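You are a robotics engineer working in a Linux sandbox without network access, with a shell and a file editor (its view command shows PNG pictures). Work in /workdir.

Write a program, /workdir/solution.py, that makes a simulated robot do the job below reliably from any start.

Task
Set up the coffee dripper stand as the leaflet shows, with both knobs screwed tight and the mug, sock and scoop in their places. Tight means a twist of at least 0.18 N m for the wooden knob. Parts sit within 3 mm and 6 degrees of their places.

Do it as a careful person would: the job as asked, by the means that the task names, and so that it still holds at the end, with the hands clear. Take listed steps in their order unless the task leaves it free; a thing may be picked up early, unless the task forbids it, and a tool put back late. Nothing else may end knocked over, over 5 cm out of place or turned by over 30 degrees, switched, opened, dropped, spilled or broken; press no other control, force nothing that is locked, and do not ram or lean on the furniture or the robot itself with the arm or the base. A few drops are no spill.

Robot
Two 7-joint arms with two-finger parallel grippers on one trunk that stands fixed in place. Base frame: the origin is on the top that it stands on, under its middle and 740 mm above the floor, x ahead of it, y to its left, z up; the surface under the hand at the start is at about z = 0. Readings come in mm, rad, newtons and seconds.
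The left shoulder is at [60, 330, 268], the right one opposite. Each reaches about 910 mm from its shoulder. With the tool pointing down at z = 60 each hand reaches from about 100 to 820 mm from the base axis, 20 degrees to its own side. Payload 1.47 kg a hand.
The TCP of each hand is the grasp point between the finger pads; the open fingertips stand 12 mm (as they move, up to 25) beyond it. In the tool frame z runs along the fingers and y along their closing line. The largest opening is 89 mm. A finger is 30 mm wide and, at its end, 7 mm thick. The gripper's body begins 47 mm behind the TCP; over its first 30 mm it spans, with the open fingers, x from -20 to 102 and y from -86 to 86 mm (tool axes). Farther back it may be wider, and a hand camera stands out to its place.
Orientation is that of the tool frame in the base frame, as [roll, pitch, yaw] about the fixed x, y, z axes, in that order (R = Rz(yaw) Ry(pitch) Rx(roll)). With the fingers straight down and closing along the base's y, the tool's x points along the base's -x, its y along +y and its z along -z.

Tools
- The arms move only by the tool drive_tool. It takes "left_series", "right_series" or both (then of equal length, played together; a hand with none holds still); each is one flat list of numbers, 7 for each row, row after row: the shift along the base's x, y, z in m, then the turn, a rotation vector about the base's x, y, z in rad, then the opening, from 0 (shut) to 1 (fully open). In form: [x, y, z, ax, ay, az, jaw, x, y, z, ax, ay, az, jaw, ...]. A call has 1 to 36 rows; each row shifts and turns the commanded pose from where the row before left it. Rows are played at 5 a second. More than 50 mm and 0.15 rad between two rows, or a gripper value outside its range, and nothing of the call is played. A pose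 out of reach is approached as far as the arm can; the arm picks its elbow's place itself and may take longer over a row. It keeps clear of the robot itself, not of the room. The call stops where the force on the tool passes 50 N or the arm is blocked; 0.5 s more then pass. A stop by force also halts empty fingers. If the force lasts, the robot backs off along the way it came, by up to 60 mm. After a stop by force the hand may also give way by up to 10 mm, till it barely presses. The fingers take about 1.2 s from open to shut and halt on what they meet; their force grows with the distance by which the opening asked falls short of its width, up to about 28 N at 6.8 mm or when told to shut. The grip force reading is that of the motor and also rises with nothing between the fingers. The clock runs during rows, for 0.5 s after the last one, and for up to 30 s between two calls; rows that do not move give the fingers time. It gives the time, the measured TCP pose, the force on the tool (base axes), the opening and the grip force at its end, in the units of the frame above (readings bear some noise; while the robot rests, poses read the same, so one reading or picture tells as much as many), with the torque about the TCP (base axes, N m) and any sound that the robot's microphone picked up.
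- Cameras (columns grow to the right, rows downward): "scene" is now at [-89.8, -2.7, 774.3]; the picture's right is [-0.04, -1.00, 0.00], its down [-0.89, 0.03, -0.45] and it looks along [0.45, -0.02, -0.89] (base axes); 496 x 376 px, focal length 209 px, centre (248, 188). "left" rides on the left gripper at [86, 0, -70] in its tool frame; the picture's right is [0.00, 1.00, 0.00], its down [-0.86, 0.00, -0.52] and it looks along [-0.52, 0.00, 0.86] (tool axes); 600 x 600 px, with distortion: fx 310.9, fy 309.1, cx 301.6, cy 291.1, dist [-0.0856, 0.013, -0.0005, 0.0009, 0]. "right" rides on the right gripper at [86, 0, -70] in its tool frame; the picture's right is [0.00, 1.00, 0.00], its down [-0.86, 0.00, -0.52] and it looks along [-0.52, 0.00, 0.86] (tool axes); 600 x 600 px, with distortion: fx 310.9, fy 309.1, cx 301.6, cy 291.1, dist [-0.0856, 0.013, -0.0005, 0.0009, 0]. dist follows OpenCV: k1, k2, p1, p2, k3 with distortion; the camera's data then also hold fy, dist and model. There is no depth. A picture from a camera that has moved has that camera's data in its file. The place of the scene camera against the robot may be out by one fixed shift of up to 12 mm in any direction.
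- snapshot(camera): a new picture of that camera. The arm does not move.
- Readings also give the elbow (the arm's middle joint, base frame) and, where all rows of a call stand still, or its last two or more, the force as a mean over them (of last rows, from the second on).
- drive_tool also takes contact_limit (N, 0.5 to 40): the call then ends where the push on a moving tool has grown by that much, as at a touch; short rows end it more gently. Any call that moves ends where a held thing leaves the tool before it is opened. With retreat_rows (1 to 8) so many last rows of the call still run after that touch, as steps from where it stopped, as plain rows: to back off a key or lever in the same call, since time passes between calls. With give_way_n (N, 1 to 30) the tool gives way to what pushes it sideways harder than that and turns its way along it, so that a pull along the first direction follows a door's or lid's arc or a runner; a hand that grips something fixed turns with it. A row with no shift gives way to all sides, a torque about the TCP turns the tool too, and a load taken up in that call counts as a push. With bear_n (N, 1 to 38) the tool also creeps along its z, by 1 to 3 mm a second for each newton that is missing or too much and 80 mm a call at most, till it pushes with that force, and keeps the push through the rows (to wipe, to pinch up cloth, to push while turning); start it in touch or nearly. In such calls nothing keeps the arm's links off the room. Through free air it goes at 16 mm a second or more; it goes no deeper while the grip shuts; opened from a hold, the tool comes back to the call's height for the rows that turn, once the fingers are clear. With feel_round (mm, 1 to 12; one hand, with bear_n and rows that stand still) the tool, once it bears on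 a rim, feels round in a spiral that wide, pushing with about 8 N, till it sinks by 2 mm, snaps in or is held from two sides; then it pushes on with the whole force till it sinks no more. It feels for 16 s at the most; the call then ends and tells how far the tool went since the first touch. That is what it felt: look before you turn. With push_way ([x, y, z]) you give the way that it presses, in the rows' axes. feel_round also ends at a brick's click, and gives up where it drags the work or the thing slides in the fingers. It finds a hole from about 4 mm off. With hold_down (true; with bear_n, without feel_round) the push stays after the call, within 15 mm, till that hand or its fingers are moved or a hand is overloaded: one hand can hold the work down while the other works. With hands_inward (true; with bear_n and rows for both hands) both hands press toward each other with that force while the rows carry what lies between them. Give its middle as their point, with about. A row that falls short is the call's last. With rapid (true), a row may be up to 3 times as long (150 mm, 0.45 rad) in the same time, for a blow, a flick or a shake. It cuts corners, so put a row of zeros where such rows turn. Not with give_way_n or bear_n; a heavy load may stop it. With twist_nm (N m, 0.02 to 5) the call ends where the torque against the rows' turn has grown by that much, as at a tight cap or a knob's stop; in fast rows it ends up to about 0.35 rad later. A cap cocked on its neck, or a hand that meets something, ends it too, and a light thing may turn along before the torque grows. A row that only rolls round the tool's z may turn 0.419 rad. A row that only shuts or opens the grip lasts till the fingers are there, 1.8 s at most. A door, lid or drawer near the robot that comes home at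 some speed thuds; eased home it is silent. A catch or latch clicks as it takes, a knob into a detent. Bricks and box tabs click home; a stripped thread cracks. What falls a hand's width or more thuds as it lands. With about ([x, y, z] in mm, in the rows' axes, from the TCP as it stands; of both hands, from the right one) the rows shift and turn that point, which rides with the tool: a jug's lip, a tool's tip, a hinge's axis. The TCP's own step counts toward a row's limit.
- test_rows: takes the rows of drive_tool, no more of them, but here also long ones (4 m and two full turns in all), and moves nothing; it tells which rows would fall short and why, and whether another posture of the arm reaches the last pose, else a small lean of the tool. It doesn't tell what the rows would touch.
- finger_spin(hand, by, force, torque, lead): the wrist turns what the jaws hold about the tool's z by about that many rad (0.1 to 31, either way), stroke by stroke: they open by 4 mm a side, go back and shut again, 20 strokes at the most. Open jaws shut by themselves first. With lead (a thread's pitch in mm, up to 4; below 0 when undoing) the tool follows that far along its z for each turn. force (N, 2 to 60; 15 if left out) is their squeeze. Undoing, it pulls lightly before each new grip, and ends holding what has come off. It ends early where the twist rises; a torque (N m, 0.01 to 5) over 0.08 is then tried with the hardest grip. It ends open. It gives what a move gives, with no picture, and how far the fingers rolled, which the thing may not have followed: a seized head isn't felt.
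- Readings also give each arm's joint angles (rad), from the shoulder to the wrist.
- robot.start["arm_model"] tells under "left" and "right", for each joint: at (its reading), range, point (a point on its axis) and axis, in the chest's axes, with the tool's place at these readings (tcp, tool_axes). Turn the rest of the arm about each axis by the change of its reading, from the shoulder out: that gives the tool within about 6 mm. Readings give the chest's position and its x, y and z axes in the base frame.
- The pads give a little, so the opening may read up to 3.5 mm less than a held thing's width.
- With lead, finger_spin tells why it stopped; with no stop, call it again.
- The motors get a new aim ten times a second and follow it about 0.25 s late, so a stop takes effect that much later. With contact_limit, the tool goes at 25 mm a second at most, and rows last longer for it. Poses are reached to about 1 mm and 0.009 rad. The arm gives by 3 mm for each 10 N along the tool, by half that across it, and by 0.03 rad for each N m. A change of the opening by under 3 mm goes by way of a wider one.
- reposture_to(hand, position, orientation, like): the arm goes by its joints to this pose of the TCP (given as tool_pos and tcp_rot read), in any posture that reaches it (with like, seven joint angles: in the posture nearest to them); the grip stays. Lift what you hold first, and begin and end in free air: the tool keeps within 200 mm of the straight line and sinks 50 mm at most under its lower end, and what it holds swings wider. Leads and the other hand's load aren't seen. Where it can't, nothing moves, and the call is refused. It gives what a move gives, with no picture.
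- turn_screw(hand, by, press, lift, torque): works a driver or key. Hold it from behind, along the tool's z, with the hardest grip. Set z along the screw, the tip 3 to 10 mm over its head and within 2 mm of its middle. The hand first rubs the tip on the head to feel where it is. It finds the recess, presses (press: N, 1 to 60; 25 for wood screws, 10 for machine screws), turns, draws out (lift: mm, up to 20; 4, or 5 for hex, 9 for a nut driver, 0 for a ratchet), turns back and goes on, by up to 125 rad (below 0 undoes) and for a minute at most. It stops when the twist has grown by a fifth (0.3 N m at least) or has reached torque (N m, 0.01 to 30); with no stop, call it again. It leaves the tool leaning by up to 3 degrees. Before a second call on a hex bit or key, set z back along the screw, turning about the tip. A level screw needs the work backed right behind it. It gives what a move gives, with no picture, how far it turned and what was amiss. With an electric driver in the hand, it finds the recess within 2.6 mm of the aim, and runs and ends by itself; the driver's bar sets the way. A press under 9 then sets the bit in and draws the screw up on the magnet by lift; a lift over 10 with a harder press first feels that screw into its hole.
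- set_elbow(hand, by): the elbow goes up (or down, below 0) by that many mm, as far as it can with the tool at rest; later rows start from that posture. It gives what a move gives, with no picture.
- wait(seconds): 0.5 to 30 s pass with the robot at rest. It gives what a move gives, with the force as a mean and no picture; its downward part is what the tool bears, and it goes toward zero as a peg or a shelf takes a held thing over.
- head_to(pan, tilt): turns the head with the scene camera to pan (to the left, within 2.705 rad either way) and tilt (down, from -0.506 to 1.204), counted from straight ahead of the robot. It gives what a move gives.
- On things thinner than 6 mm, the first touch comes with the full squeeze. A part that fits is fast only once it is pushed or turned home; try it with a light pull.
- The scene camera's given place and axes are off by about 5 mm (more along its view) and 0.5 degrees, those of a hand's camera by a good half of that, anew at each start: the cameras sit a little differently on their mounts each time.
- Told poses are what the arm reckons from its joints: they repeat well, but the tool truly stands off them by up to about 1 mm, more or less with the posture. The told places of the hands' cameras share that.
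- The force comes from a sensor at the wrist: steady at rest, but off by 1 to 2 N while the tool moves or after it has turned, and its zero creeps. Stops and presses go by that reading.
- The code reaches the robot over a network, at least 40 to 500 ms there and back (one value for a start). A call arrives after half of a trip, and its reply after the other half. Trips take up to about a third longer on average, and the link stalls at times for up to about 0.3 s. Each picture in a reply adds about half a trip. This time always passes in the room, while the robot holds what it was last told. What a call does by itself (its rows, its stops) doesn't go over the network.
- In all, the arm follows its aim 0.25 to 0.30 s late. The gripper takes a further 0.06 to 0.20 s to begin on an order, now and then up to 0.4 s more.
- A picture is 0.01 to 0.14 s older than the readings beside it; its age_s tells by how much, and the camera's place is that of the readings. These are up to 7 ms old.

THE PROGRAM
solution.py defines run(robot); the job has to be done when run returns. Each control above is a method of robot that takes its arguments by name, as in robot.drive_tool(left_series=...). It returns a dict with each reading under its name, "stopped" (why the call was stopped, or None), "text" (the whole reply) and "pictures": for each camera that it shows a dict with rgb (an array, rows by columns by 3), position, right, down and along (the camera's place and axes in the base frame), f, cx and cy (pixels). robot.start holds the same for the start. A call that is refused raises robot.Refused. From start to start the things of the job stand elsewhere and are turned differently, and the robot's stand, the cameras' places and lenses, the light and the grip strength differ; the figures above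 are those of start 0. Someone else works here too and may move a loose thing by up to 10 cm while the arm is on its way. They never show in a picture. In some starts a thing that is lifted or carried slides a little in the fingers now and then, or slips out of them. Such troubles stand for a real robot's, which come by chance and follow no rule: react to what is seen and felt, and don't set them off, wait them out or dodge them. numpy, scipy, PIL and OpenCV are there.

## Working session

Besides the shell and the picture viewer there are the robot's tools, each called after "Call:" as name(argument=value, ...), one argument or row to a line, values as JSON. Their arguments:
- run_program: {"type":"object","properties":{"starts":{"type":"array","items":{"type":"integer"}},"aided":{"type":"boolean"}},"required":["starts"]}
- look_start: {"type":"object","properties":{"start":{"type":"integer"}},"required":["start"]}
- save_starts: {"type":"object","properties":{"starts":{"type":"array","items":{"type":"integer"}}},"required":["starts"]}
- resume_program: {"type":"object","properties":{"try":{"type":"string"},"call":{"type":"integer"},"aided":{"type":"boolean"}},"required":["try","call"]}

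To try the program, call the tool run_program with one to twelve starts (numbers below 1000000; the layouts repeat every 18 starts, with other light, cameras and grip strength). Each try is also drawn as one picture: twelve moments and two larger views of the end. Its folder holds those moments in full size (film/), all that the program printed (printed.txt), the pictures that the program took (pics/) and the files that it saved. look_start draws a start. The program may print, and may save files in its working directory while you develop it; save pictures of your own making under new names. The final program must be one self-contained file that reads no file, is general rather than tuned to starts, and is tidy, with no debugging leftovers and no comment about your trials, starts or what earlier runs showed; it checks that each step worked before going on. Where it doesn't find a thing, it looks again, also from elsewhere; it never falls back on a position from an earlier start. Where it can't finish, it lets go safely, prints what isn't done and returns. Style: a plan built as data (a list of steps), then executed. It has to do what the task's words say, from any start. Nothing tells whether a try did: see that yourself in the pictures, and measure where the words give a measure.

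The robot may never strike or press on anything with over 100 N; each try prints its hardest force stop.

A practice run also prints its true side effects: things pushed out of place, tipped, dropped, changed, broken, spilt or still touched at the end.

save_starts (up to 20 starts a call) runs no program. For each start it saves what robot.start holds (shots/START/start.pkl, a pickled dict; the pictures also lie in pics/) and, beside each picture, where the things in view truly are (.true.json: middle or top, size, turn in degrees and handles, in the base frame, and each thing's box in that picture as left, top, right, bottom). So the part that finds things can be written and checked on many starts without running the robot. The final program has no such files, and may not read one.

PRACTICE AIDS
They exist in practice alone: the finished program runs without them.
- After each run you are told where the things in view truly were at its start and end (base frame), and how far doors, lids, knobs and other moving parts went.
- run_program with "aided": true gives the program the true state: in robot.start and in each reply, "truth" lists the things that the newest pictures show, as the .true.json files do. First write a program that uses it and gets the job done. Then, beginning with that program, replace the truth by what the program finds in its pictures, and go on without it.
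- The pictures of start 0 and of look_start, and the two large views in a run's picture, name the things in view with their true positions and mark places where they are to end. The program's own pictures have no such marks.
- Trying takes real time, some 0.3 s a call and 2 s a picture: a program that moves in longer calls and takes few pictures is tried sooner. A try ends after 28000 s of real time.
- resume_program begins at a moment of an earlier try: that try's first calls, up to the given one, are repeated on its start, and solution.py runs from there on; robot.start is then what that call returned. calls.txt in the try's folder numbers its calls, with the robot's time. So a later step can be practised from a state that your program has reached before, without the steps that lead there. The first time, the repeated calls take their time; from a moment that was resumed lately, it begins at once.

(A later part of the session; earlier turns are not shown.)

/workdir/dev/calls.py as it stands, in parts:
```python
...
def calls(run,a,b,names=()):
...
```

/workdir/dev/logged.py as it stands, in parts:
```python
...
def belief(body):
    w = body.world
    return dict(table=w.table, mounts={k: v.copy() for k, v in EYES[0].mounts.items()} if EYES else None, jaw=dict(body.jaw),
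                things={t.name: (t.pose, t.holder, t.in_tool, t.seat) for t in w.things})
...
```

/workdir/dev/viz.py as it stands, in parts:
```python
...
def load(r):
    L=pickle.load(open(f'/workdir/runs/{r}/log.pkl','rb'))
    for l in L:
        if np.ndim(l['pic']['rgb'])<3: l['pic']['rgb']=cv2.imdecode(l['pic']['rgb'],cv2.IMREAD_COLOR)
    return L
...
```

```bash
cd /workdir; cat src/70_planner.py; sed -n 1,116p src/40_world.py
```

```text
# ------------------------------------------------------------------------------------- choosing how to carry a thing

LIFTS, SHOVE = (25.0, 45.0, 70.0, 100.0, 130.0, 170.0), 95.0
LEG_COST, USUAL_STRAIN, SHUNNED = 3.0, 1.0, 3.0


@dataclass(eq=False)
class Place:
    """A pose in which a thing can be left, and how far it has to rise from there to be free of everything."""
    pose: np.ndarray
    final: bool = False
    cost: float = 0.0
    lift: float = None


@dataclass
class Stance:
    """An arm's postures at a place: drawn back along its fingers, at the grasp, and with the thing lifted."""
    strain: float
    backed: np.ndarray
    gripping: np.ndarray
    lifted: np.ndarray


@dataclass
class Leg:
    """One carry of a thing, by one hand in one grasp, with the cost of the whole way that it begins."""
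    hand: str
    grasp: Grasp
    start: Place
    end: Place
    cost: float


class Planner:
    """Finds the fewest and easiest carries that bring a thing to one of its goals, by way of other places if need be.

    A key is a hand with a grasp. `shunned` lists (hand, tool pose) where something went wrong before.
    """

    def __init__(self, world, thing, shunned=(), grasps=None):
        self.world, self.thing, self.shunned, self.movers = world, thing, shunned, {}
        self.grasps = [grasp for grasp in grasps or thing.shape.grasps if self.suits(grasp)]
        if thing.holder:
            width = world.opening[thing.holder]
            self.grasps.insert(0, Grasp(inverse(thing.in_tool), width, min(width + 18, FULL_OPENING)))
        self.keys = list(itertools.product(HANDS, self.grasps))
        self.key_costs = np.array([LEG_COST + grasp.cost for _, grasp in self.keys])

    def suits(self, grasp):
        """Whether the open hand gets round the thing itself."""
        balls = np.r_[finger_balls(grasp.opening), palm_balls(grasp.opening)]
        points = np.array([apply(grasp.pose @ shift(z=-back), balls[:, :3]) for back in (0, 12, 24)])
        return (self.thing.shape.distance(points) - balls[:, 3]).min() > 1

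    def mover(self, hand, opening):
        if (hand, opening) not in self.movers:
            self.movers[hand, opening] = Mover(self.world, hand, opening, self.thing, seating=True, alone=True)
        return self.movers[hand, opening]

    def free_lift(self, pose):
        balls = self.thing.shape.balls
        room = self.mover("left", 0).room(np.array([apply(raised(pose, lift), balls[:, :3]) for lift in LIFTS]), balls[:, 3])
        return next((lift for lift, left in zip(LIFTS, room) if left > 8), LIFTS[1])

    def guesses(self, place):
        """For each key at a place: what it costs the hand to get in there, and a guess at the arm's strain."""
        if place.lift is None:
            place.lift = self.free_lift(place.pose)
        tools = np.array([place.pose @ grasp.pose for grasp in self.grasps])
        openings = np.array([grasp.opening for grasp in self.grasps])
        cost = np.zeros(len(tools))
        for opening in set(openings):
            rows, mover = openings == opening, self.mover("left", opening)
            room = np.min([mover.hand_room(poses) for poses in (
                tools[rows], tools[rows] @ shift(z=-APPROACH / 2), tools[rows] @ shift(z=-APPROACH),
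                raised(tools[rows], place.lift / 2), raised(tools[rows], place.lift))], axis=0)
            cost[rows] = np.where(room >= 0, 0.8 * (mover.hand_room(raised(tools[rows], 6)) < 5), np.inf)
        costs = {hand: cost + place.cost for hand in HANDS}
        for hand, tool in self.shunned:
            costs[hand] += SHUNNED * (norm(tools[:, :3] - tool[:3], axis=1) @ (100, 0, 100, 1) < 45)
        reach = np.array([norm(tools[:, :3, 3] - 247 * tools[:, :3, 2] - SHOULDER[hand], axis=1) for hand in HANDS])
        strain = np.where((reach > 120) & (reach < 715), USUAL_STRAIN + ((reach - 470) / 300) ** 2, np.inf)
        return np.ravel(list(costs.values())), strain.ravel()

    def stances(self, hand, grasp, place):
        """The ways in which an arm can work at a place, the most comfortable first."""
        tool, mover = place.pose @ grasp.pose, self.mover(hand, grasp.opening)
        candidates, strains = mover.ranked_postures(tool)
        for joints, strain in list(zip(candidates, strains))[:30:6]:
            ends = [mover.straight_way(joints, end) for end in (tool @ shift(z=-APPROACH), raised(tool, place.lift))]
            if all(end is not None for end in ends):
                ends = np.array(ends)
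                cramped = np.maximum(12 - mover.arm_room(ends), 0).sum() / 12 + 4 * max(0.3 - limit_margin(ends).min(), 0)
                yield Stance(strain + cramped, ends[0], joints, ends[1])

    def first_leg(self, places):
        """The first carry of the best way from where the thing is to a final one of the places, or None."""
        places = [Place(self.thing.pose), *places]
        (squeezes, strains), checked = np.swapaxes([self.guesses(place) for place in places], 0, 1), set()
        if self.thing.holder:
            squeezes[0] = 0
            strains[0] = [0 if hand == self.thing.holder and grasp is self.grasps[0] else np.inf for hand, grasp in self.keys]
            checked = {(0, key) for key in range(len(self.keys))}
        for _ in range(1500):
            cost, legs = cheapest_legs(squeezes + strains, self.key_costs, [place.final for place in places])
            if legs is None:
                break
            unchecked = [(row, key) for start, key, end in legs for row in (start, end) if (row, key) not in checked]
            if not unchecked:
                start, key, end = legs[0]
                return Leg(*self.keys[key], places[start], places[end], cost)
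            row, key = unchecked[0]
            strains[row, key] = next((stance.strain for stance in self.stances(*self.keys[key], places[row])), np.inf)
            checked.add((row, key))
        return None

    def free_way(self, hand, grasp, stance, stroke):
        """The postures in which a hand takes the thing along as much of a stroke, a list of poses, as it can."""
        return self.mover(hand, grasp.opening).free_way(stance.gripping, [pose @ grasp.pose for pose in stroke])

    def turning_stances(self):
        """(cost, hand, grasp, stance) for each key that can turn the thing where it is, the likeliest first."""
        place = Place(self.thing.pose, lift=LIFTS[0])
        squeezes, strains = self.guesses(place)
        for key in np.argsort(squeezes + strains + self.key_costs):
            hand, grasp = self.keys[key]
            if grasp.for_turning and np.isfinite(squeezes[key] + strains[key]):
                for stance in itertools.islice(self.stances(hand, grasp, place), 1):
                    yield squeezes[key] + stance.strain + self.key_costs[key], hand, grasp, stance

    def turning_key(self, stroke):
        """The key that takes the thing furthest along a stroke with the least strain."""
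        options = [(cost + 2 * len(stroke) / len(way), hand, grasp)
                   for cost, hand, grasp, stance in itertools.islice(self.turning_stances(), 60)
                   for way in [self.free_way(hand, grasp, stance, stroke)] if way]
        if not options:
            raise Trouble(f"no hand can get at the {self.thing.name} to turn it")
        return min(options, key=lambda option: option[0])[1:]

    def can_turn(self, angle):
        """Whether some hand can turn the thing by an angle in one stroke."""
        stroke = turning(self.thing.pose, angle)
        return any(len(self.free_way(*way, stroke)) == len(stroke) for _, *way in self.turning_stances())

    def open_sides(self):
        """From how many sides a hand can get at the thing to turn it."""
        return len({round(heading(grasp.pose[:3, 2])) for _, _, grasp, _ in self.turning_stances()})

    def sliding_room(self, poses):
        """The room that the thing has, to other things and to the table's edge, in each of some poses."""
        balls = self.thing.shape.balls
        points = np.array([apply(pose, balls[:, :3]) for pose in poses])
        return np.minimum(self.mover("left", 0).room(points, balls[:, 3], floor=False),
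                          self.world.inside_table(points).min(1) - 30)

    def slide_ends(self):
        """The poses to which the thing can be shifted over the table and then turned, the nearest first."""
        start, ends = self.thing.pose, []
        least = min(self.sliding_room([start])[0] - 0.5, 4)
        for distance, azimuth in [(0, 0), *itertools.product((35, 70, 110), range(0, 360, 30))]:
            shifted = shift(*distance * direction(azimuth)) @ start
            for angle in range(-125, 126, 25) if self.sliding_room(shifting(start, shifted)).min() >= least else ():
                if self.sliding_room(turning(shifted, angle)).min() >= least:
                    ends.append((distance + abs(angle), shifted @ turn(2, angle)))
        return [pose for _, pose in sorted(ends, key=lambda end: end[0])]

    def shoves(self):
        """The ways of shifting the thing along an axis with shut fingers, the roomiest first.

        Each is a stroke, the places for the fingers, and whether they drag it from above instead of pushing from behind.
        """
        thing, found = self.thing, []
        corners, dots = apply(thing.pose, thing.shape.corners), apply(thing.pose, thing.shape.dots)
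        lengthwise = heading(np.linalg.svd((corners - thing.centre)[:, :2], full_matrices=False)[2][0])
        height = corners[:, 2].max()
        upper = dots[dots[:, 2] > height - 2]
        for azimuth in lengthwise + np.arange(0, 360, 90):
            ahead, stroke = direction(azimuth), shifting(thing.pose, shift(*SHOVE * direction(azimuth)) @ thing.pose)
            room = self.sliding_room([thing.pose, *stroke])
            behind = thing.centre * (1, 1, 0) + ahead * (((corners - thing.centre) @ ahead).min() - 24) + 4 * Z
            spots = {False: [behind + aside * direction(azimuth + 90) for aside in (0, 7, -7)]}
            if height < 30 and len(upper):
                spots[True] = [upper[norm(upper - thing.centre - lead * ahead, axis=1).argmin()] + 4 * Z for lead in (0, 60)]
            for drags, points in spots.items() if room.min() > min(room[0], 0) - 3 else ():
                tools = [shift(*point + tip_reach(0) * Z) @ pointing_down(azimuth + yaw)
                         for point in points for yaw in range(0, 360, 90)]
                found.append((room.mean() - 5 * drags, stroke,
                              [Grasp(inverse(thing.pose) @ tool, 0, 0, 0, True) for tool in tools], drags))
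        return [way[1:] for way in sorted(found, key=lambda way: -way[0])]

    def resting_places(self):
        """For each way in which the thing can lie and face, the two best free spots of the table."""
        world, shape, places = self.world, self.thing.shape, []
        spots = np.array([(x, y, 0.0) for x in range(-100, 700, 40) for y in range(-450, 600, 40)])
        spots = spots[world.inside_table(spots) > 60]
        awkward = np.max([np.abs(norm(spots - SHOULDER[hand], axis=1) - 560) for hand in HANDS], axis=0)
        up = -self.thing.in_tool[2, :3] if self.thing.holder else self.thing.pose[2, :3]
        rests = [rest @ max(shape.twins, key=lambda twin: (rest @ twin)[2, :3] @ up + 0.1 * (twin is shape.twins[0]))
                 for rest in shape.rests]
        for rest, yaw in itertools.product(rests, range(0, 360, 45)):
            pose = turn(2, yaw) @ shift(*-apply(rest, shape.centre)[:2]) @ rest
            points = spots[:, None] + apply(pose, shape.balls[:, :3])
            room = np.minimum(self.mover("left", 0).room(points, shape.balls[:, 3] + 20, floor=False) + 20,
                              world.inside_table(points).min(1) - 40)
            merit = np.where(room > 18, room - awkward / 8, -np.inf)
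            for _ in range(2):
                if np.isfinite(merit.max()):
                    places.append(Place(shift(*spots[merit.argmax()]) @ pose))
                    merit[norm(spots - spots[merit.argmax()], axis=1) < 130] = -np.inf
        return places


def cheapest_legs(costs, key_costs, finals, most=4):
    """The cost and the list of (start row, key, end row) of the cheapest way from row 0 to a final row of the costs."""
    totals = np.r_[0.0, np.full(len(costs) - 1, np.inf)]
    ways, best = [[] for _ in costs], (np.inf, None)
    for _ in range(most):
        picked = totals[:, None] + costs
        starts, placed = picked.argmin(0), picked.min(0) + key_costs + costs
        totals, keys = placed.min(1), placed.argmin(1)
        totals[0] = np.inf
        ways = [ways[starts[key]] + [(starts[key], key, row)] for row, key in enumerate(keys)]
        best = min([best] + [(totals[row], ways[row]) for row in np.flatnonzero(finals)], key=lambda entry: entry[0])
    return best


# ------------------------------------------------------------------------------------- what is where, and room to move

TABLE_HALF, PLANK = np.array([600.0, 375.0]), 125.0
WALL_BEHIND_TABLE, CEILING = 90.0, 900.0
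FAR = 40.0
TRAVEL_SLACK, APPROACH = 14.0, 55.0
JOINT_LEVER = np.array([750, 750, 550, 550, 300, 300, 150.0])


class World:
    """The program's belief: the table (x along it, y toward the wall), the things, and the state of both arms.

    `booked` lists postures that an arm is about to take, and that the other arm has to leave free, and `barred` those
    in which it was stopped by something unseen. While a thing is missing, the arms keep off where it was `last_seen`.
    The stand counts as `shaken` from a fall of anything until it has been looked over.
    """

    def __init__(self):
        self.table, self.floor, self.shaken = None, 0.0, False
        self.things = [Thing(name, shape) for name, shape in (
            ("leaflet", LEAFLET), ("base", BASE), ("top", TOP), ("post A", POST), ("post B", POST), ("mug", MUG),
            ("beaker", BEAKER), ("sock", SOCK), ("block", BLOCK), ("scoop", SCOOP), ("knob A", KNOB),
            ("knob B", KNOB))]
        self.joints, self.tool, self.opening = {}, {}, {}
        self.booked, self.barred, self.last_seen = {hand: [] for hand in HANDS}, {hand: [] for hand in HANDS}, {}

    def __getitem__(self, name):
        return next(thing for thing in self.things if thing.name == name)

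    def located(self):
        return [thing for thing in self.things if thing.pose is not None]

    def poses(self):
        return {thing: thing.pose for thing in self.located()}

    def load_of(self, hand):
        return next((thing for thing in self.things if thing.holder == hand), None)

    def frame(self):
        """The base and what stands on it to carry the other parts."""
        return [thing for thing in self.located()
                if thing.shape is BASE or thing.seat is not None and thing.shape in (POST, TOP)]

    def put(self, thing, pose):
        """Records a thing's pose; what sits on the base follows the base."""
        thing.pose = pose
        if thing.holder:
            thing.in_tool = inverse(self.tool[thing.holder]) @ pose
        elif thing.seat is not None:
            thing.seat = inverse(self["base"].pose) @ pose
        elif thing.shape is BASE:
            for part in self.things:
                if part.seat is not None:
                    part.pose = pose @ part.seat

    @contextmanager
    def supposing(self):
        """Lets poses and seats be changed for a while, to think ahead."""
        record = [(thing, thing.pose, thing.seat) for thing in self.things]
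        try:
            yield
        finally:
            for thing, pose, seat in record:
                thing.pose, thing.seat = pose, seat

    @contextmanager
    def keeping_above(self, height):
        """Keeps the hands and forearms high for a while, since there may be things that have not been found."""
        self.floor = height
        try:
            yield
        finally:
            self.floor = 0.0

    def forget(self, thing):
        """Records that it is not known where a thing is, nor what sits on it."""
        riders = [part for part in self.things if part.seat is not None] if thing.shape is BASE else []
        for part in (thing, *riders):
            part.pose = None
        thing.seat = None

    def drop(self, thing):
        """Records that a thing has fallen, for a first guess straight down, and may have shaken the stand."""
        rest, self.shaken = thing.shape.rests[0], True
        thing.pose = shift(*(thing.centre - apply(rest, thing.shape.centre))[:2]) @ rest
        thing.holder, thing.seat, thing.upset = None, None, True

    def inside_table(self, points):
        """How far points lie inside the table's outline; negative beyond it."""
        return (TABLE_HALF - np.abs(apply(inverse(self.table), points)[..., :2])).min(-1)

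    def arm_balls(self, hand, joints=None):
        """Rows of (x, y, z, radius) that cover an arm and its gripper, as it stands or in another posture."""
        centres, radii, position, rotation = link_balls(hand, self.joints[hand] if joints is None else joints)
        gripper = np.r_[palm_balls(self.opening[hand]), finger_balls(self.opening[hand])]
        return np.r_[np.c_[centres, radii], np.c_[gripper[:, :3] @ rotation.T + position, gripper[:, 3]]]

    def swept(self, hand, path):
        return np.concatenate([self.arm_balls(hand, joints) for joints in path])


def ball_gaps(balls, others):
    """How far each of some balls is from the nearest of the others."""
    return (cdist(balls[:, :3], others[:, :3]) - others[:, 3] - balls[:, 3:]).min(1)


class Mover:
    """Measures the room around one arm, with its fingers at some opening and perhaps a load in them.

    A clearance is what is left after the safety margins, so anything from zero up is fine. `seating` leaves the load
    itself out, for moves that end in touch; `alone` assumes that the other arm will have made way; `fence` keeps the
    tool that far inside the table's outline.
    """
```

```bash
cd /workdir; cat > /tmp/t.py <<'E'
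import sys
run=sys.argv[1]; lo,hi=int(sys.argv[2]),int(sys.argv[3]); last=0; out=[]
for l in open(f'/workdir/runs/{run}/calls.txt'):
    p=l.split(); n=int(p[0]); t=float(p[1])
    if lo<=n<=hi: out.append('%s%.1f'%(p[3][0] if p[3][0]!='d' else '',t-last))
    last=t
print(' '.join(out))
E
python3 /tmp/t.py 034_start1006 916 1004; python3 /tmp/t.py 034_start1004 217 233;  python3 /tmp/t.py 034_start1010 205 218
for d in runs/0[23]*; do [ -f $d/trace.txt ] && echo $d $(grep -h "touch top\|TROUBLE the top" $d/trace.txt | awk '{if ($3=="touch") printf "%s ", $5; else printf "[%s %s] ", $6,$7}'); done 2>/dev/null | awk 'NF>1' | cut -c1-200
```

```text
s0.1 9.7 1.3 1.3 1.4 1.3 1.3 2.9 1.3 1.3 1.3 3.2 1.3 1.3 3.2 1.3 3.0 1.3 3.2 1.3 1.3 1.3 1.3 1.3 2.3 1.1 1.3 1.3 2.3 1.1 2.4 1.1 1.3 1.3 1.4 1.3 2.3 1.1 1.3 1.3 1.3 1.3 2.4 1.2 1.3 1.3 1.3 2.3 1.1 2.2 1.1 1.3 1.3 1.3 1.3 2.3 1.1 1.3 1.3 1.3 1.3 2.3 1.2 2.3 1.2 1.3 1.3 1.3 1.3 2.3 1.1 1.3 1.3 1.3 1.3 2.4 1.1 1.3 1.4 1.3 1.3 2.3 1.1 2.3 1.5 r1.3 r2.5 r2.6 s0.1
s0.0 6.0 1.2 1.2 1.2 4.1 1.4 1.2 1.5 0.9 1.5 1.0 1.1 1.2 1.2 4.1 s0.1
s0.3 4.4 1.5 1.5 2.9 1.5 1.4 1.7 1.3 2.9 1.3 4.8 s0.4 s0.6
runs/023_start140 [slipped out] [cannot be] [is nowhere]
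runs/023_start142 [has shifted]
runs/024_start158 [cannot be] [cannot be] [cannot be] [cannot be] [cannot be] [cannot be] [cannot be] [is not] [did not] [has shifted] [did not] [did not] [did not] [did not]
runs/025_start158 [has shifted]
runs/030_start182 [is not]
runs/030_start183 [slipped out]
runs/030_start185 [slipped out]
runs/030_start187 [slipped out]
runs/030_start188 [slipped out] [has shifted]
runs/030_start194 [slipped out]
runs/033_start199 0.4
runs/033_start203 0.2
runs/033_start205 0.4
runs/033_start206 [has shifted] -0.9
runs/033_start209 [slipped out] [slipped out] 0.1
runs/033_start210 0.9
runs/033_start212 [has shifted] 22.6 0.6
runs/033_start214 -2.0
```

```bash
cd /workdir; sed -n 116,290p src/40_world.py; sed -n 75,133p src/60_views.py
```

```text
    def __init__(self, world, hand, opening, load=None, in_tool=None, slack=0.0, seating=False, alone=False, fence=-np.inf):
        self.world, self.hand, self.slack, self.fence = world, hand, slack, fence
        groups = [palm_balls(opening) + (0, 0, 0, 4), finger_balls(opening) + (0, 0, 0, 0.5)]
        if load and not seating:
            groups.append(np.c_[apply(in_tool, load.shape.balls[:, :3]), load.shape.balls[:, 3] + 20 * (not load.width)])
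        self.balls = np.concatenate(groups) + (0, 0, 0, slack)
        poses = {**world.last_seen, **world.poses()}
        self.obstacles = [(inverse(pose), apply(pose, thing.shape.centre), thing.shape.radius, thing.shape, 2.0)
                          for thing, pose in poses.items() if thing is not load and thing.shape is not LEAFLET]
        self.obstacles += [(np.eye(4), solid.frame[:3, 3], solid.radius, solid, 3.0) for solid in TRUNK]
        leaflet = world["leaflet"].pose
        if leaflet is not None:
            self.obstacles += [(inverse(leaflet), apply(leaflet, solid.frame[:3, 3]), solid.radius, solid, 10.0)
                               for solid in LEAFLET.solids + LEAFLET_PROP]
        self.other_arm = None if alone else world.swept(OTHER[hand], [None, *world.booked[OTHER[hand]]])

    def room(self, points, radii, berth=2.0, floor=True):
        """Least clearance of each set of balls, points (n, balls, 3), to all that is not this arm.

        berth is the margin to the berths round the columns.
        """
        wall = TABLE_HALF[1] + WALL_BEHIND_TABLE - (points - self.world.table[:3, 3]) @ self.world.table[:3, 1]
        left = np.min([CEILING - points[..., 2], wall] + [points[..., 2] - self.world.floor] * floor, axis=0)
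        left = np.minimum(left - radii, FAR).ravel()
        flat, needed = points.reshape(-1, 3), np.tile(radii, len(points))
        obstacles = self.obstacles + [(np.eye(4), solid.frame[:3, 3], solid.radius, solid, berth) for solid in BERTHS]
        near = cdist([o[1] for o in obstacles], flat) - needed < np.array([[o[2] + o[4] + FAR] for o in obstacles])
        for (to_local, _, _, body, margin), rows in zip(obstacles, near):
            if rows.any():
                left[rows] = np.minimum(left[rows], body.distance(apply(to_local, flat[rows])) - needed[rows] - margin)
        if self.other_arm is not None:
            left = np.minimum(left, (cdist(flat, self.other_arm[:, :3]) - self.other_arm[:, 3]).min(1) - needed - 6)
        return left.reshape(len(points), -1).min(1)

    def hand_points(self, positions, rotations):
        return self.balls[:, :3] @ np.swapaxes(rotations, 1, 2) + positions[:, None]

    def hand_room(self, poses):
        poses = np.asarray(poses)
        return self.room(self.hand_points(poses[:, :3, 3], poses[:, :3, :3]), self.balls[:, 3])

    def arm_room(self, joints):
        """Least clearance of the arm in each of some postures; those that the robot does not take as told have none."""
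        centres, radii, positions, rotations = link_balls(self.hand, joints)
        points = np.concatenate([centres, self.hand_points(positions, rotations)], 1)
        needed = np.r_[radii + 10 + self.slack / 2, self.balls[:, 3]]
        own = norm(points[:, OUTER_START:, None] - centres[:, None, :UPPER_COUNT + 1], axis=-1)
        own = (own - needed[OUTER_START:, None] - radii[:UPPER_COUNT + 1]).min((1, 2))
        elbow_up = np.maximum(arm_frames(self.hand, joints)[1]["elbow"][:, 2] - positions[:, 2] - 40,
                              300 * (0.3 - np.abs(swivel(self.hand, joints))))
        unbarred = [np.abs(joints - barred) @ JOINT_LEVER / 10 - 30 for barred in self.world.barred[self.hand]]
        upper, lower, hand = slice(UPPER_COUNT), slice(UPPER_COUNT, LINK_COUNT), slice(LINK_COUNT, None)
        return np.min([own, elbow_up, *unbarred, self.world.inside_table(positions) - self.fence,
                       self.room(points[:, upper], needed[upper], -np.inf, floor=False),
                       self.room(points[:, lower], needed[lower], -14.0), self.room(points[:, hand], needed[hand])], axis=0)

    def ranked_postures(self, pose):
        """The postures that reach a pose with room to spare, the most comfortable first, and their costs."""
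        joints = postures(self.hand, pose, 120)
        cost = (0.5 * swivel(self.hand, joints) ** 2 + 4 * np.maximum(0.4 - limit_margin(joints), 0)
                + 3 * np.maximum(0.25 - np.abs(joints[:, 1]), 0) + np.clip(0.6 - 2 * joints[:, 5], 0, 1.2)
                + 0.12 * (joints[:, [2, 4]] ** 2).sum(1)
                + np.abs(joints - self.world.joints[self.hand]) @ JOINT_LEVER / 12000)
        joints, cost = joints[cost < 5], cost[cost < 5]
        if not len(joints):
            return joints, cost
        room = self.arm_room(joints)
        cost = cost + (FAR - room) / 80
        order = [i for i in np.argsort(cost) if room[i] >= 0]
        return joints[order], cost[order]

    def straight_way(self, joints, pose):
        """The posture in which the arm ends a straight move of the tool, if that is free and smooth."""
        way = follow(self.hand, joints, [pose])
        smooth = way is not None and limit_margin(way).min() > 0.1 and np.abs(np.diff(way, axis=0)).max() < 0.17
        return way[-1] if smooth and self.arm_room(way[1:]).min() >= 0 else None

    def free_way(self, joints, tools):
        """The postures at as many of some tool poses, in a row, as the arm can pass and still draw back from."""
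        passed = [joints]
        for tool in tools:
            way = follow(self.hand, passed[-1], [tool])
            if way is None or limit_margin(way[-1]) < min(0.25, limit_margin(passed[-1])):
                break
            passed.append(way[-1])
        count = np.cumprod(self.arm_room(np.array(passed))[1:] >= 0).sum()
        while count and self.straight_way(passed[count], tools[count - 1] @ shift(z=-APPROACH)) is None:
            count -= 1
        return passed[1:1 + count]

    def route(self, start, goal, winding=True):
        """Postures that lead from start to goal by straight moves of the joints, or None; winding ways take long to find."""
        ends = np.array([start, goal])
        ends_room = self.arm_room(ends)[:, None]

        def advance(a, b):
            """b if the move from a to b is free, or else a posture short of what is in the way."""
            line = np.linspace(a, b, int(np.abs(b - a) @ JOINT_LEVER / 25) + 2)
            for first in range(0, len(line), 24):
                samples = line[first:first + 24]
                allowed = (ends_room - 1 + 0.03 * np.abs(samples - ends[:, None]) @ JOINT_LEVER).min(0)
                blocked = self.arm_room(samples) < np.minimum(allowed, 0)
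                if blocked.any():
                    return line[int(0.7 * (first + blocked.argmax()))]
            return b

        def is_free(a, b):
            return advance(a, b) is b

        if is_free(start, goal):
            return [start, goal]
        for height in (70, 150):
            lifts = [follow(self.hand, end, [raised(tool_pose(self.hand, end), height)]) for end in ends]
            path = [start, *(lift[-1] for lift in lifts if lift is not None), goal]
            if all(map(is_free, path, path[1:])):
                return shortened(path, is_free)
        path = grow_trees(start, goal, advance) if winding else None
        return path and shortened(path, is_free)


def length(path):
    """The effort of a path of postures; a move across the table comes to about 1."""
    return (np.abs(np.diff(path, axis=0)) @ JOINT_LEVER).sum() / 2500


def folded_postures(roll):
    """Postures with the hand drawn in high up and pointing down, all round the shoulder."""
    return np.array([(swing, lift, 0, bend, 0, np.pi - lift - bend, roll) for swing in np.arange(-2.8, 2.9, 0.35)
                     for lift, bend in ((-0.3, 1.9), (-0.2, 1.4), (-0.6, 1.9))])


def grow_trees(start, goal, advance, rounds=250):
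    """Joins two postures by growing a random tree from each toward the other."""
    random = np.random.default_rng(1)
    trees, hubs = [[[start]], [[goal]]], folded_postures((start[6] + goal[6]) / 2)

    def grow(tree, target):
        branch = min(tree, key=lambda branch: np.abs(branch[-1] - target) @ JOINT_LEVER)
        node = advance(branch[-1], target)
        if (node != branch[-1]).any():
            tree.append(branch + [node])
        return branch + [node]

    for count in range(rounds):
        target = start + random.random() * (goal - start)
        if count % 3 == 0:
            target = hubs[np.argmin(np.abs(hubs[:, 0] - target[0]) + random.random(len(hubs)))]
        target = target + random.normal(0, (0.3 + count / 200) * (0.3 if count % 3 == 0 else 1), 7)
        branch = grow(trees[count % 2], np.clip(target, JOINT_LOW + 0.15, JOINT_HIGH - 0.15))
        facing = grow(trees[1 - count % 2], branch[-1])
        if facing[-1] is branch[-1]:
            path = branch + facing[-2::-1]
            return path[::-1] if count % 2 else path
    return None


def shortened(path, is_free):
    """Drops the corners of a path that are not needed and draws the others in."""
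    for pull in (1.0, 0.6, 0.3, 1.0):
        index = 1
        while index < len(path) - 1:
            before, corner, after = path[index - 1:index + 2]
            if pull == 1.0 and is_free(before, after):
                path = path[:index] + path[index + 1:]
                continue
            drawn = corner + pull * ((before + after) / 2 - corner)
            if pull < 1.0 and is_free(before, drawn) and is_free(drawn, after):
                path = path[:index] + [drawn] + path[index + 1:]
            index += 1
    return path

    def sample(self, image, pixels):
        """Values of an image at an array (rows, columns, 2) of pixels; zero outside."""
        return cv2.remap(image, pixels.astype(np.float32), None, cv2.INTER_LINEAR)

    def fill(self, mask, corners, value=1):
        """Paints a convex piece, cut off just in front of the camera."""
        depth = self.depth(corners)
        front, back = corners[depth > 12], corners[depth <= 12]
        if len(front) < 1:
            return
        share = ((depth[depth > 12] - 12)[:, None] / (depth[depth > 12][:, None] - depth[depth <= 12]))[..., None]
        corners = np.r_[front, (front[:, None] + share * (back - front[:, None])).reshape(-1, 3)]
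        corners = corners[cv2.convexHull(self.project(corners).astype(np.float32), returnPoints=False)[:, 0]]
        outline = np.linspace(corners, np.roll(corners, -1, 0), 6, endpoint=False, axis=1).reshape(-1, 3)
        cv2.fillPoly(mask, [self.project(outline).round().astype(np.int32)], value)

    def robot_mask(self):
        mask = np.zeros(self.size[::-1], np.uint8)
        for pose, solid in self.robot:
            self.fill(mask, apply(pose, solid.corners))
        return cv2.dilate(mask, np.ones((5, 5), np.uint8)) > 0

    def balanced_tones(self, world):
        """Warmth, redness, brightness and pallor of each pixel, counted from those of the grey table."""
        red, green, blue = np.moveaxis(np.log(cv2.GaussianBlur(self.rgb, (0, 0), 0.6) + 6), 2, 0)
        tones = np.dstack([red - blue, (red + blue) / 2 - green, green, green + 2 * (red - blue)])
        rows, columns = np.nonzero(~self.hidden[::5, ::5])
        points = self.on_plane(np.c_[columns, rows] * 5.0, 0.0)
        on_top = norm(points - (100, 0, 0), axis=1) < 300 if world.table is None else world.inside_table(points) > 20
        seen = tones[rows * 5, columns * 5]
        neutral = np.abs(seen[:, WARMTH]) < 0.4
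        seen = seen[neutral & on_top] if (neutral & on_top).sum() > 150 else seen[neutral]
        return tones - np.median(seen[np.abs(seen[:, WARMTH] - np.percentile(seen[:, WARMTH], 15)) < 0.1], 0)

    def like(self, colour):
        """How much each pixel looks like a colour, from 0 to 1."""
        if colour not in self.likeness:
            shares = [np.interp(self.tones[..., tone], limits, (0, 1, 1, 0)) for tone, limits in COLOURS[colour].items()]
            print_size = 9 if colour == "paper" else 1
            self.likeness[colour] = cv2.morphologyEx(np.prod(shares, axis=0).astype(np.float32), cv2.MORPH_CLOSE,
                                                     np.ones((print_size, print_size)))
        return self.likeness[colour]


BALL = Solid(np.concatenate([ring(np.cos(a), np.sin(a), count=10) for a in (-1.3, -0.7, 0, 0.7, 1.3)]) * 1.08)


def robot_bodies(world, camera):
    """The robot as (pose, convex solid) pairs, less the housing of the camera that looks."""
    bodies = [(np.eye(4), solid) for solid in COLUMNS + (TRUNK[:3] if camera == "scene" else TRUNK)]
    for hand in HANDS:
        solids = hand_solids(world.opening[hand]) + ([] if hand == camera else CAMERA_HOUSING)
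        bodies += [(world.tool[hand], solid) for solid in solids]
        centres, radii, _, _ = link_balls(hand, world.joints[hand])
        pieces = [np.r_[BALL.corners * radii[i] + centres[i], BALL.corners * radii[i + 1] + centres[i + 1]]
                  for i in range(LINK_COUNT - 1)]
        bodies += [(np.eye(4), Solid(corners)) for corners in pieces]
    return bodies
```

```bash
cd /workdir; python3 /tmp/t.py 034_start1006 199 317; echo; python3 /tmp/t.py 034_start1006 567 658; echo; python3 /tmp/t.py 034_start1011 94 188; echo; python3 /tmp/t.py 034_start1011 367 485; echo; for d in runs/0[23]*; do [ -f $d/trace.txt ] && grep -H "on stand .* 1 [01]\." $d/trace.txt | awk '{print $1,$2,$6,$7}' | head -2; done | head -30
```

```text
s0.2 16.3 1.6 1.3 1.3 1.3 1.3 1.7 1.9 1.1 1.3 1.4 1.3 1.3 1.8 1.9 1.1 1.3 1.3 1.3 1.3 1.8 2.0 1.1 1.3 1.3 1.3 1.8 1.9 1.1 1.4 1.3 1.3 1.3 1.6 2.0 1.1 1.3 1.3 1.3 1.7 2.0 1.1 1.3 1.8 1.9 1.2 1.3 1.3 1.3 1.3 1.8 2.0 1.0 1.4 1.3 1.3 1.3 1.8 1.9 1.1 1.3 1.7 2.0 1.1 1.3 1.3 1.3 1.3 1.7 1.9 1.2 1.3 1.3 1.7 1.9 1.1 1.3 1.3 1.3 1.3 1.8 1.9 1.1 1.3 1.3 1.4 1.3 1.8 1.1 1.3 1.4 1.3 1.3 1.8 1.9 1.1 1.3 1.8 1.9 1.1 1.3 1.9 1.9 1.1 1.3 1.3 1.9 1.9 1.2 1.3 1.3 1.3 1.3 1.8 1.9 1.5 r1.6 s0.1

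s0.1 16.5 1.5 1.3 1.3 1.3 1.3 1.2 1.1 1.4 1.3 1.3 1.3 1.4 1.1 1.3 1.3 1.3 1.3 1.2 1.3 1.3 1.2 1.1 3.4 1.9 1.3 1.3 1.3 1.4 1.3 3.5 1.9 1.3 1.3 1.4 1.3 1.3 1.3 1.1 1.3 1.2 1.3 1.3 1.3 1.1 1.3 1.3 1.3 1.3 1.6 1.1 1.4 1.3 1.1 1.5 1.1 1.3 1.3 1.3 1.4 1.2 1.1 1.3 3.3 1.9 1.4 1.3 1.3 1.3 1.1 1.3 1.1 1.4 1.3 1.3 1.3 3.4 1.9 1.3 1.3 1.3 1.4 1.4 1.1 1.3 1.3 1.3 1.3 1.5 r1.8 s0.1

s0.3 18.2 1.7 1.4 1.5 1.4 1.4 1.5 1.3 1.7 1.2 1.5 1.4 1.6 1.2 1.5 1.4 1.4 1.5 1.6 1.3 1.4 1.4 1.5 1.5 1.6 1.2 1.7 1.2 1.5 1.4 1.4 1.5 1.5 1.3 1.5 1.5 1.5 1.4 1.4 1.5 1.7 1.4 1.7 1.3 1.4 1.5 1.5 1.4 1.6 1.3 1.5 1.4 1.5 1.4 1.8 1.2 1.5 1.4 1.4 1.6 1.5 1.3 1.4 1.5 1.3 1.4 1.5 1.4 1.7 1.2 1.4 1.5 1.4 1.5 1.6 1.2 1.5 1.4 1.7 1.2 1.4 1.5 1.5 1.4 1.6 1.3 1.4 1.5 1.4 1.5 1.6 1.6 r1.6 s0.3

s0.4 13.8 1.7 1.5 1.4 1.8 2.2 1.2 1.5 1.9 2.0 1.2 1.5 1.4 1.5 1.5 1.9 2.0 1.3 1.4 1.5 1.5 1.4 2.1 2.0 1.3 1.5 2.2 2.0 1.3 1.5 2.2 2.0 1.3 1.4 1.4 1.5 1.4 2.0 2.0 1.3 1.5 1.9 2.1 1.3 1.4 1.5 1.4 1.5 2.0 2.0 1.3 1.4 1.5 1.4 1.5 2.0 2.0 1.3 1.6 1.4 1.4 1.5 2.2 2.1 1.2 1.5 1.4 1.4 1.5 2.2 2.1 1.2 1.5 1.4 2.0 2.1 1.2 1.5 1.5 1.5 1.4 2.2 2.1 1.2 1.5 1.5 1.5 1.5 2.0 2.1 1.3 1.4 1.5 1.4 1.5 2.1 2.0 1.3 1.6 1.4 1.5 1.4 2.2 2.1 1.2 1.5 2.1 2.0 1.2 1.5 1.9 2.0 1.7 r1.8 r2.1 r2.2 r1.1 s0.4

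runs/023_start138/trace.txt: 306 knob B
runs/023_start144/trace.txt: 594 sock 1
runs/023_start148/trace.txt: 545 scoop 1
runs/024_start149/trace.txt: 201 top 1
runs/024_start149/trace.txt: 201 top 1
runs/024_start151/trace.txt: 121 post A
runs/024_start151/trace.txt: 121 post A
runs/024_start158/trace.txt: 511 top 1
runs/024_start158/trace.txt: 511 top 1
runs/024_start166/trace.txt: 152 post B
runs/024_start166/trace.txt: 152 post B
runs/026_start177/trace.txt: 445 knob B
runs/028_start172/trace.txt: 138 post A
runs/028_start172/trace.txt: 138 post A
runs/030_start183/trace.txt: 540 post A
runs/030_start183/trace.txt: 650 post A
runs/030_start185/trace.txt: 209 top 1
runs/030_start185/trace.txt: 209 top 1
runs/030_start186/trace.txt: 81 mug 1
runs/030_start186/trace.txt: 81 mug 1
runs/030_start187/trace.txt: 124 post A
runs/030_start191/trace.txt: 189 mug 1
runs/030_start191/trace.txt: 189 post B
runs/033_start199/trace.txt: 98 mug 1
runs/033_start199/trace.txt: 98 mug 1
```

```bash
cd /workdir; cat > /tmp/w.py <<'E'
import pickle,glob,sys,numpy as np
from scipy.spatial.transform import Rotation
for d in sorted(glob.glob('/workdir/runs/03[03]*'))+glob.glob('/workdir/runs/024_start158'):
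    try: B=pickle.load(open(d+'/belief.pkl','rb'))
    except Exception as e: continue
    out=[]
    for k in sorted(B):
        b=B[k]; h=b['things']['top'][1]
        if h and 'lower' in b['stack'] and k+1 in B:
            st=B[k+1]['state']; R=Rotation.from_euler('xyz',st[h+'_tcp_rot']).as_matrix()
            out.append('%s z%.1f f%.1f t%.3f'%('T' if 'touch_down' in b['stack'] or 'contact_limit' in b['next'][1] else 'h', st[h+'_tool_pos'][2], st[h+'_force'][2], np.dot(R[:,1],st[h+'_torque'])))
    print(d.split('/')[-1], ' | '.join(out[:14]))
E
python3 /tmp/w.py
```

```text
030_start181 
030_start182 h z258.1 f-1.6 t0.031 | h z258.6 f-1.7 t0.082 | h z258.1 f-1.5 t0.080 | h z258.4 f-1.7 t0.077 | h z257.6 f-1.7 t0.078 | T z233.1 f0.6 t0.005 | h z233.1 f0.6 t0.005 | h z233.1 f0.6 t0.005
030_start183 h z258.7 f-0.8 t0.043 | h z259.8 f-1.0 t0.028 | h z259.0 f-1.0 t0.023 | T z233.8 f0.2 t0.026 | h z233.8 f0.2 t0.026 | h z233.8 f0.2 t0.026
030_start185 h z260.0 f-1.0 t0.024 | h z259.6 f-0.8 t0.017 | h z259.2 f-0.9 t0.065 | h z260.1 f-1.2 t0.033 | h z259.8 f-0.8 t-0.033 | T z233.7 f-0.6 t0.040 | h z233.7 f-0.6 t0.040 | h z233.7 f-0.6 t0.040
030_start186 h z259.2 f1.1 t0.103 | h z258.6 f0.8 t0.123 | T z251.2 f-0.6 t-0.011 | h z259.6 f-0.4 t0.091 | h z259.3 f-0.5 t0.052 | h z258.5 f-0.6 t-0.045 | h z259.3 f-0.6 t-0.035 | h z258.3 f-0.4 t-0.043 | h z259.0 f-0.9 t-0.025 | T z233.0 f-0.3 t0.011 | h z233.0 f-0.3 t0.011 | h z233.0 f-0.3 t0.011
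030_start187 h z259.0 f-0.9 t-0.110 | T z255.3 f-0.9 t0.008 | h z258.9 f-1.0 t0.001 | h z259.4 f-1.0 t-0.024 | h z259.1 f-0.8 t-0.005 | T z255.2 f-0.7 t-0.003 | h z259.1 f-1.1 t-0.016 | h z259.6 f-0.9 t-0.007 | h z258.7 f-0.9 t0.015 | h z258.8 f-0.7 t0.007 | h z259.5 f-1.0 t0.012 | h z259.0 f-0.8 t-0.020 | T z254.8 f0.8 t-0.028 | h z259.5 f-0.8 t0.010
030_start188 h z269.2 f-0.5 t-0.017 | h z268.6 f-0.5 t-0.021 | h z268.5 f-0.3 t0.014 | h z269.0 f-0.6 t-0.076 | T z241.8 f0.4 t0.121 | h z241.8 f0.4 t0.121 | h z241.8 f0.4 t0.121
030_start191 h z265.5 f-1.3 t0.053 | h z266.0 f-1.5 t0.011 | h z265.6 f-1.4 t-0.056 | h z266.0 f-1.2 t0.008 | T z239.6 f0.0 t0.098 | h z239.6 f0.0 t0.098 | h z239.6 f0.0 t0.098
030_start192 
030_start194 h z259.4 f0.8 t-0.461 | T z234.1 f0.0 t0.103 | h z234.1 f0.0 t0.103 | h z234.1 f0.0 t0.103
033_start199 h z258.8 f-0.2 t-0.101 | h z258.3 f-0.6 t-0.076 | h z259.4 f-0.3 t-0.051 | h z259.0 f0.0 t-0.104 | h z258.7 f-0.2 t-0.095 | T z233.3 f0.4 t-0.054
033_start203 h z259.0 f-0.4 t-0.035 | T z233.1 f1.0 t-0.001
033_start205 h z258.6 f0.4 t-0.219 | h z258.7 f0.3 t-0.202 | h z259.2 f0.1 t-0.215 | h z258.7 f-0.1 t-0.184 | T z233.3 f0.2 t0.009
033_start206 h z266.4 f-0.6 t0.000 | h z266.8 f-1.0 t0.050 | h z266.4 f-0.9 t0.046 | T z239.5 f0.0 t0.035
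033_start209 h z258.7 f-0.6 t-0.039 | h z259.5 f-0.9 t-0.047 | h z259.4 f-0.8 t-0.061 | h z259.2 f-0.8 t-0.060 | T z233.4 f0.5 t-0.022
033_start210 h z263.1 f-0.2 t0.118 | h z262.8 f-0.7 t0.085 | T z237.6 f0.3 t0.083
033_start212 h z260.9 f-5.5 t-0.559 | h z260.8 f-5.6 t-0.561 | h z260.5 f-5.7 t-0.552 | h z260.8 f-5.9 t-0.601 | h z260.6 f-5.6 t-0.560 | T z257.3 f0.9 t0.068 | h z260.0 f-1.1 t0.009 | h z260.9 f-0.8 t0.070 | T z235.3 f0.4 t-0.088
033_start214 h z265.6 f-1.9 t-0.007 | h z265.1 f-2.3 t0.046 | h z265.9 f-2.3 t0.072 | h z264.9 f-2.3 t0.022 | h z264.8 f-2.2 t0.031 | T z237.3 f0.2 t-0.031
024_start158 h z260.2 f-0.6 t-0.034 | h z259.7 f-0.7 t-0.003 | h z259.4 f-0.8 t-0.003 | h z259.9 f-0.9 t-0.003 | h z259.7 f-0.7 t-0.034 | T z252.3 f-0.8 t0.008 | h z260.3 f-0.9 t-0.002 | h z260.1 f-0.8 t-0.004 | h z259.7 f-0.8 t0.014 | T z250.2 f-0.9 t-0.001 | h z260.4 f-1.0 t0.006 | h z259.7 f-0.8 t0.020 | h z259.2 f-1.0 t-0.012 | h z260.1 f-0.8 t0.010
```

```bash
cd /workdir; ls dev; cat dev/r_refuse.py | head -30; cat dev/replay.py | head -60; cat > /tmp/w.py <<'E'
import pickle,glob,sys,numpy as np
for d in ['033_start203','033_start206','033_start214','024_start158']:
    B=pickle.load(open('/workdir/runs/'+d+'/belief.pkl','rb'))
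    print(d,[k for k in sorted(B) if B[k]['things']['top'][1] and 'lower' in B[k]['stack']][:12])
E
python3 /tmp/w.py
```

```text
__pycache__
calls.py
data.py
diag.py
ed.py
ex.py
feas.py
hit.py
hops.py
kin.py
leaf.py
leaf2.py
lib.py
logged.py
lows.py
lows2.py
mock.py
ovl.py
plan_view.py
probe1.py
probe2.py
probe3.py
probe4.py
r_base.py
r_case.py
r_drag.py
r_drop.py
r_full.py
r_probe.py
r_refuse.py
r_resume.py
r_screw.py
r_survey.py
replay.py
short.py
t.py
t2.py
tables.pkl
truth.pkl
viz.py
CASES=[('left',[0.37,0.14,0.83,2.16,-1.57,0.09,-0.48],[[-0.09,-0.42,1.02,2.67,-2.62,-0.79,1.69],[0.2,-0.11,0.89,2.41,-2.14,-0.33,0.67]]),
('left',[-0.49,0.29,1.85,2.23,0.02,0.81,-2.61],[[0.04,0.08,1.16,1.93,-0.02,1.38,-0.98],[-0.28,-0.03,1.37,1.97,0.02,1.36,-1.22]]),
('left',[1.31,0.27,0.14,1.96,0.33,0.85,2.22],[[0.72,-0.25,-0.01,1.85,0.02,1.81,0.26]]),
('left',[0.21,0.21,0.96,2.21,-0.19,0.98,-1.18],[[-0.95,0.24,1.88,2.24,-0.09,1.31,-2.69]]),
('right',[0.65,0.27,1.81,2.67,-0.71,1.09,-1.93],[[1.49,0.1,1.15,2.55,-0.63,1.54,-1.55]]),
('right',[1.14,0.05,1.64,2.63,-0.78,1.17,-1.44],[[1.27,-0.24,1.39,2.53,-0.5,1.16,-1.05],[1.26,-0.68,1.28,2.17,-0.68,1.43,-0.77]]),
('right',[0.63,0.02,-0.15,1.89,-0.91,0.19,1.85],[[0.16,0.28,-0.01,1.95,-1.58,-0.99,2.57]]),
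('right',[2.72,-0.6,0.04,1.9,0.02,1.84,-1.71],[[2.44,-1.01,-0.1,1.96,-0.22,1.62,-1.89]]),
]
def run(robot):
    np.set_printoptions(precision=2,suppress=True)
    w=World(); body=Body(robot,w); w.table=shift(271,193)@turn(2,45); w.floor=60
    w['leaflet'].pose=on_table(282,536,47)
    for hand,q0,goals in CASES:
        for g in goals:
            q0=np.array(q0,float); g=np.array(g,float)
            try:
                body.park(OTHER[hand],lambda j:-j[0] if OTHER[hand]=='right' else abs(j[0]-1.75))
                body.travel([(0,hand,q0)])
            except Trouble as e: print('could not start',e); continue
            print(hand,'at',w.joints[hand],'tcp',w.tool[hand][:3,3].round(),'to',tool_pose(hand,g)[:3,3].round())
            try: body.hop(hand,g); print('   ok',w.joints[hand]-g)
            except Trouble as e: print('   ',e)
from data import *
def case(run,call,n=3):
    """world and the last n views up to a call"""
    L=[l for l in load(run) if l['call']<=call][-n:]
    M={k:v.copy() for k,v in L[-1]['mounts'].items()}
    V=logged_views(L,range(len(L)),M); w=logged_world(L[-1])
    e=Eyes.__new__(Eyes); e.world=w; e.mounts=M
    return w,e,V,L
def truth(L,name):
    return next((t for l in L[::-1] for t in l['truth'] or [] if name in t['name']),None)
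033_start203 [229, 230]
033_start206 [267, 268, 269, 270]
033_start214 [244, 245, 246, 247, 248, 249]
024_start158 [312, 313, 314, 315, 316, 317, 318, 319, 320, 321, 322, 323]
```

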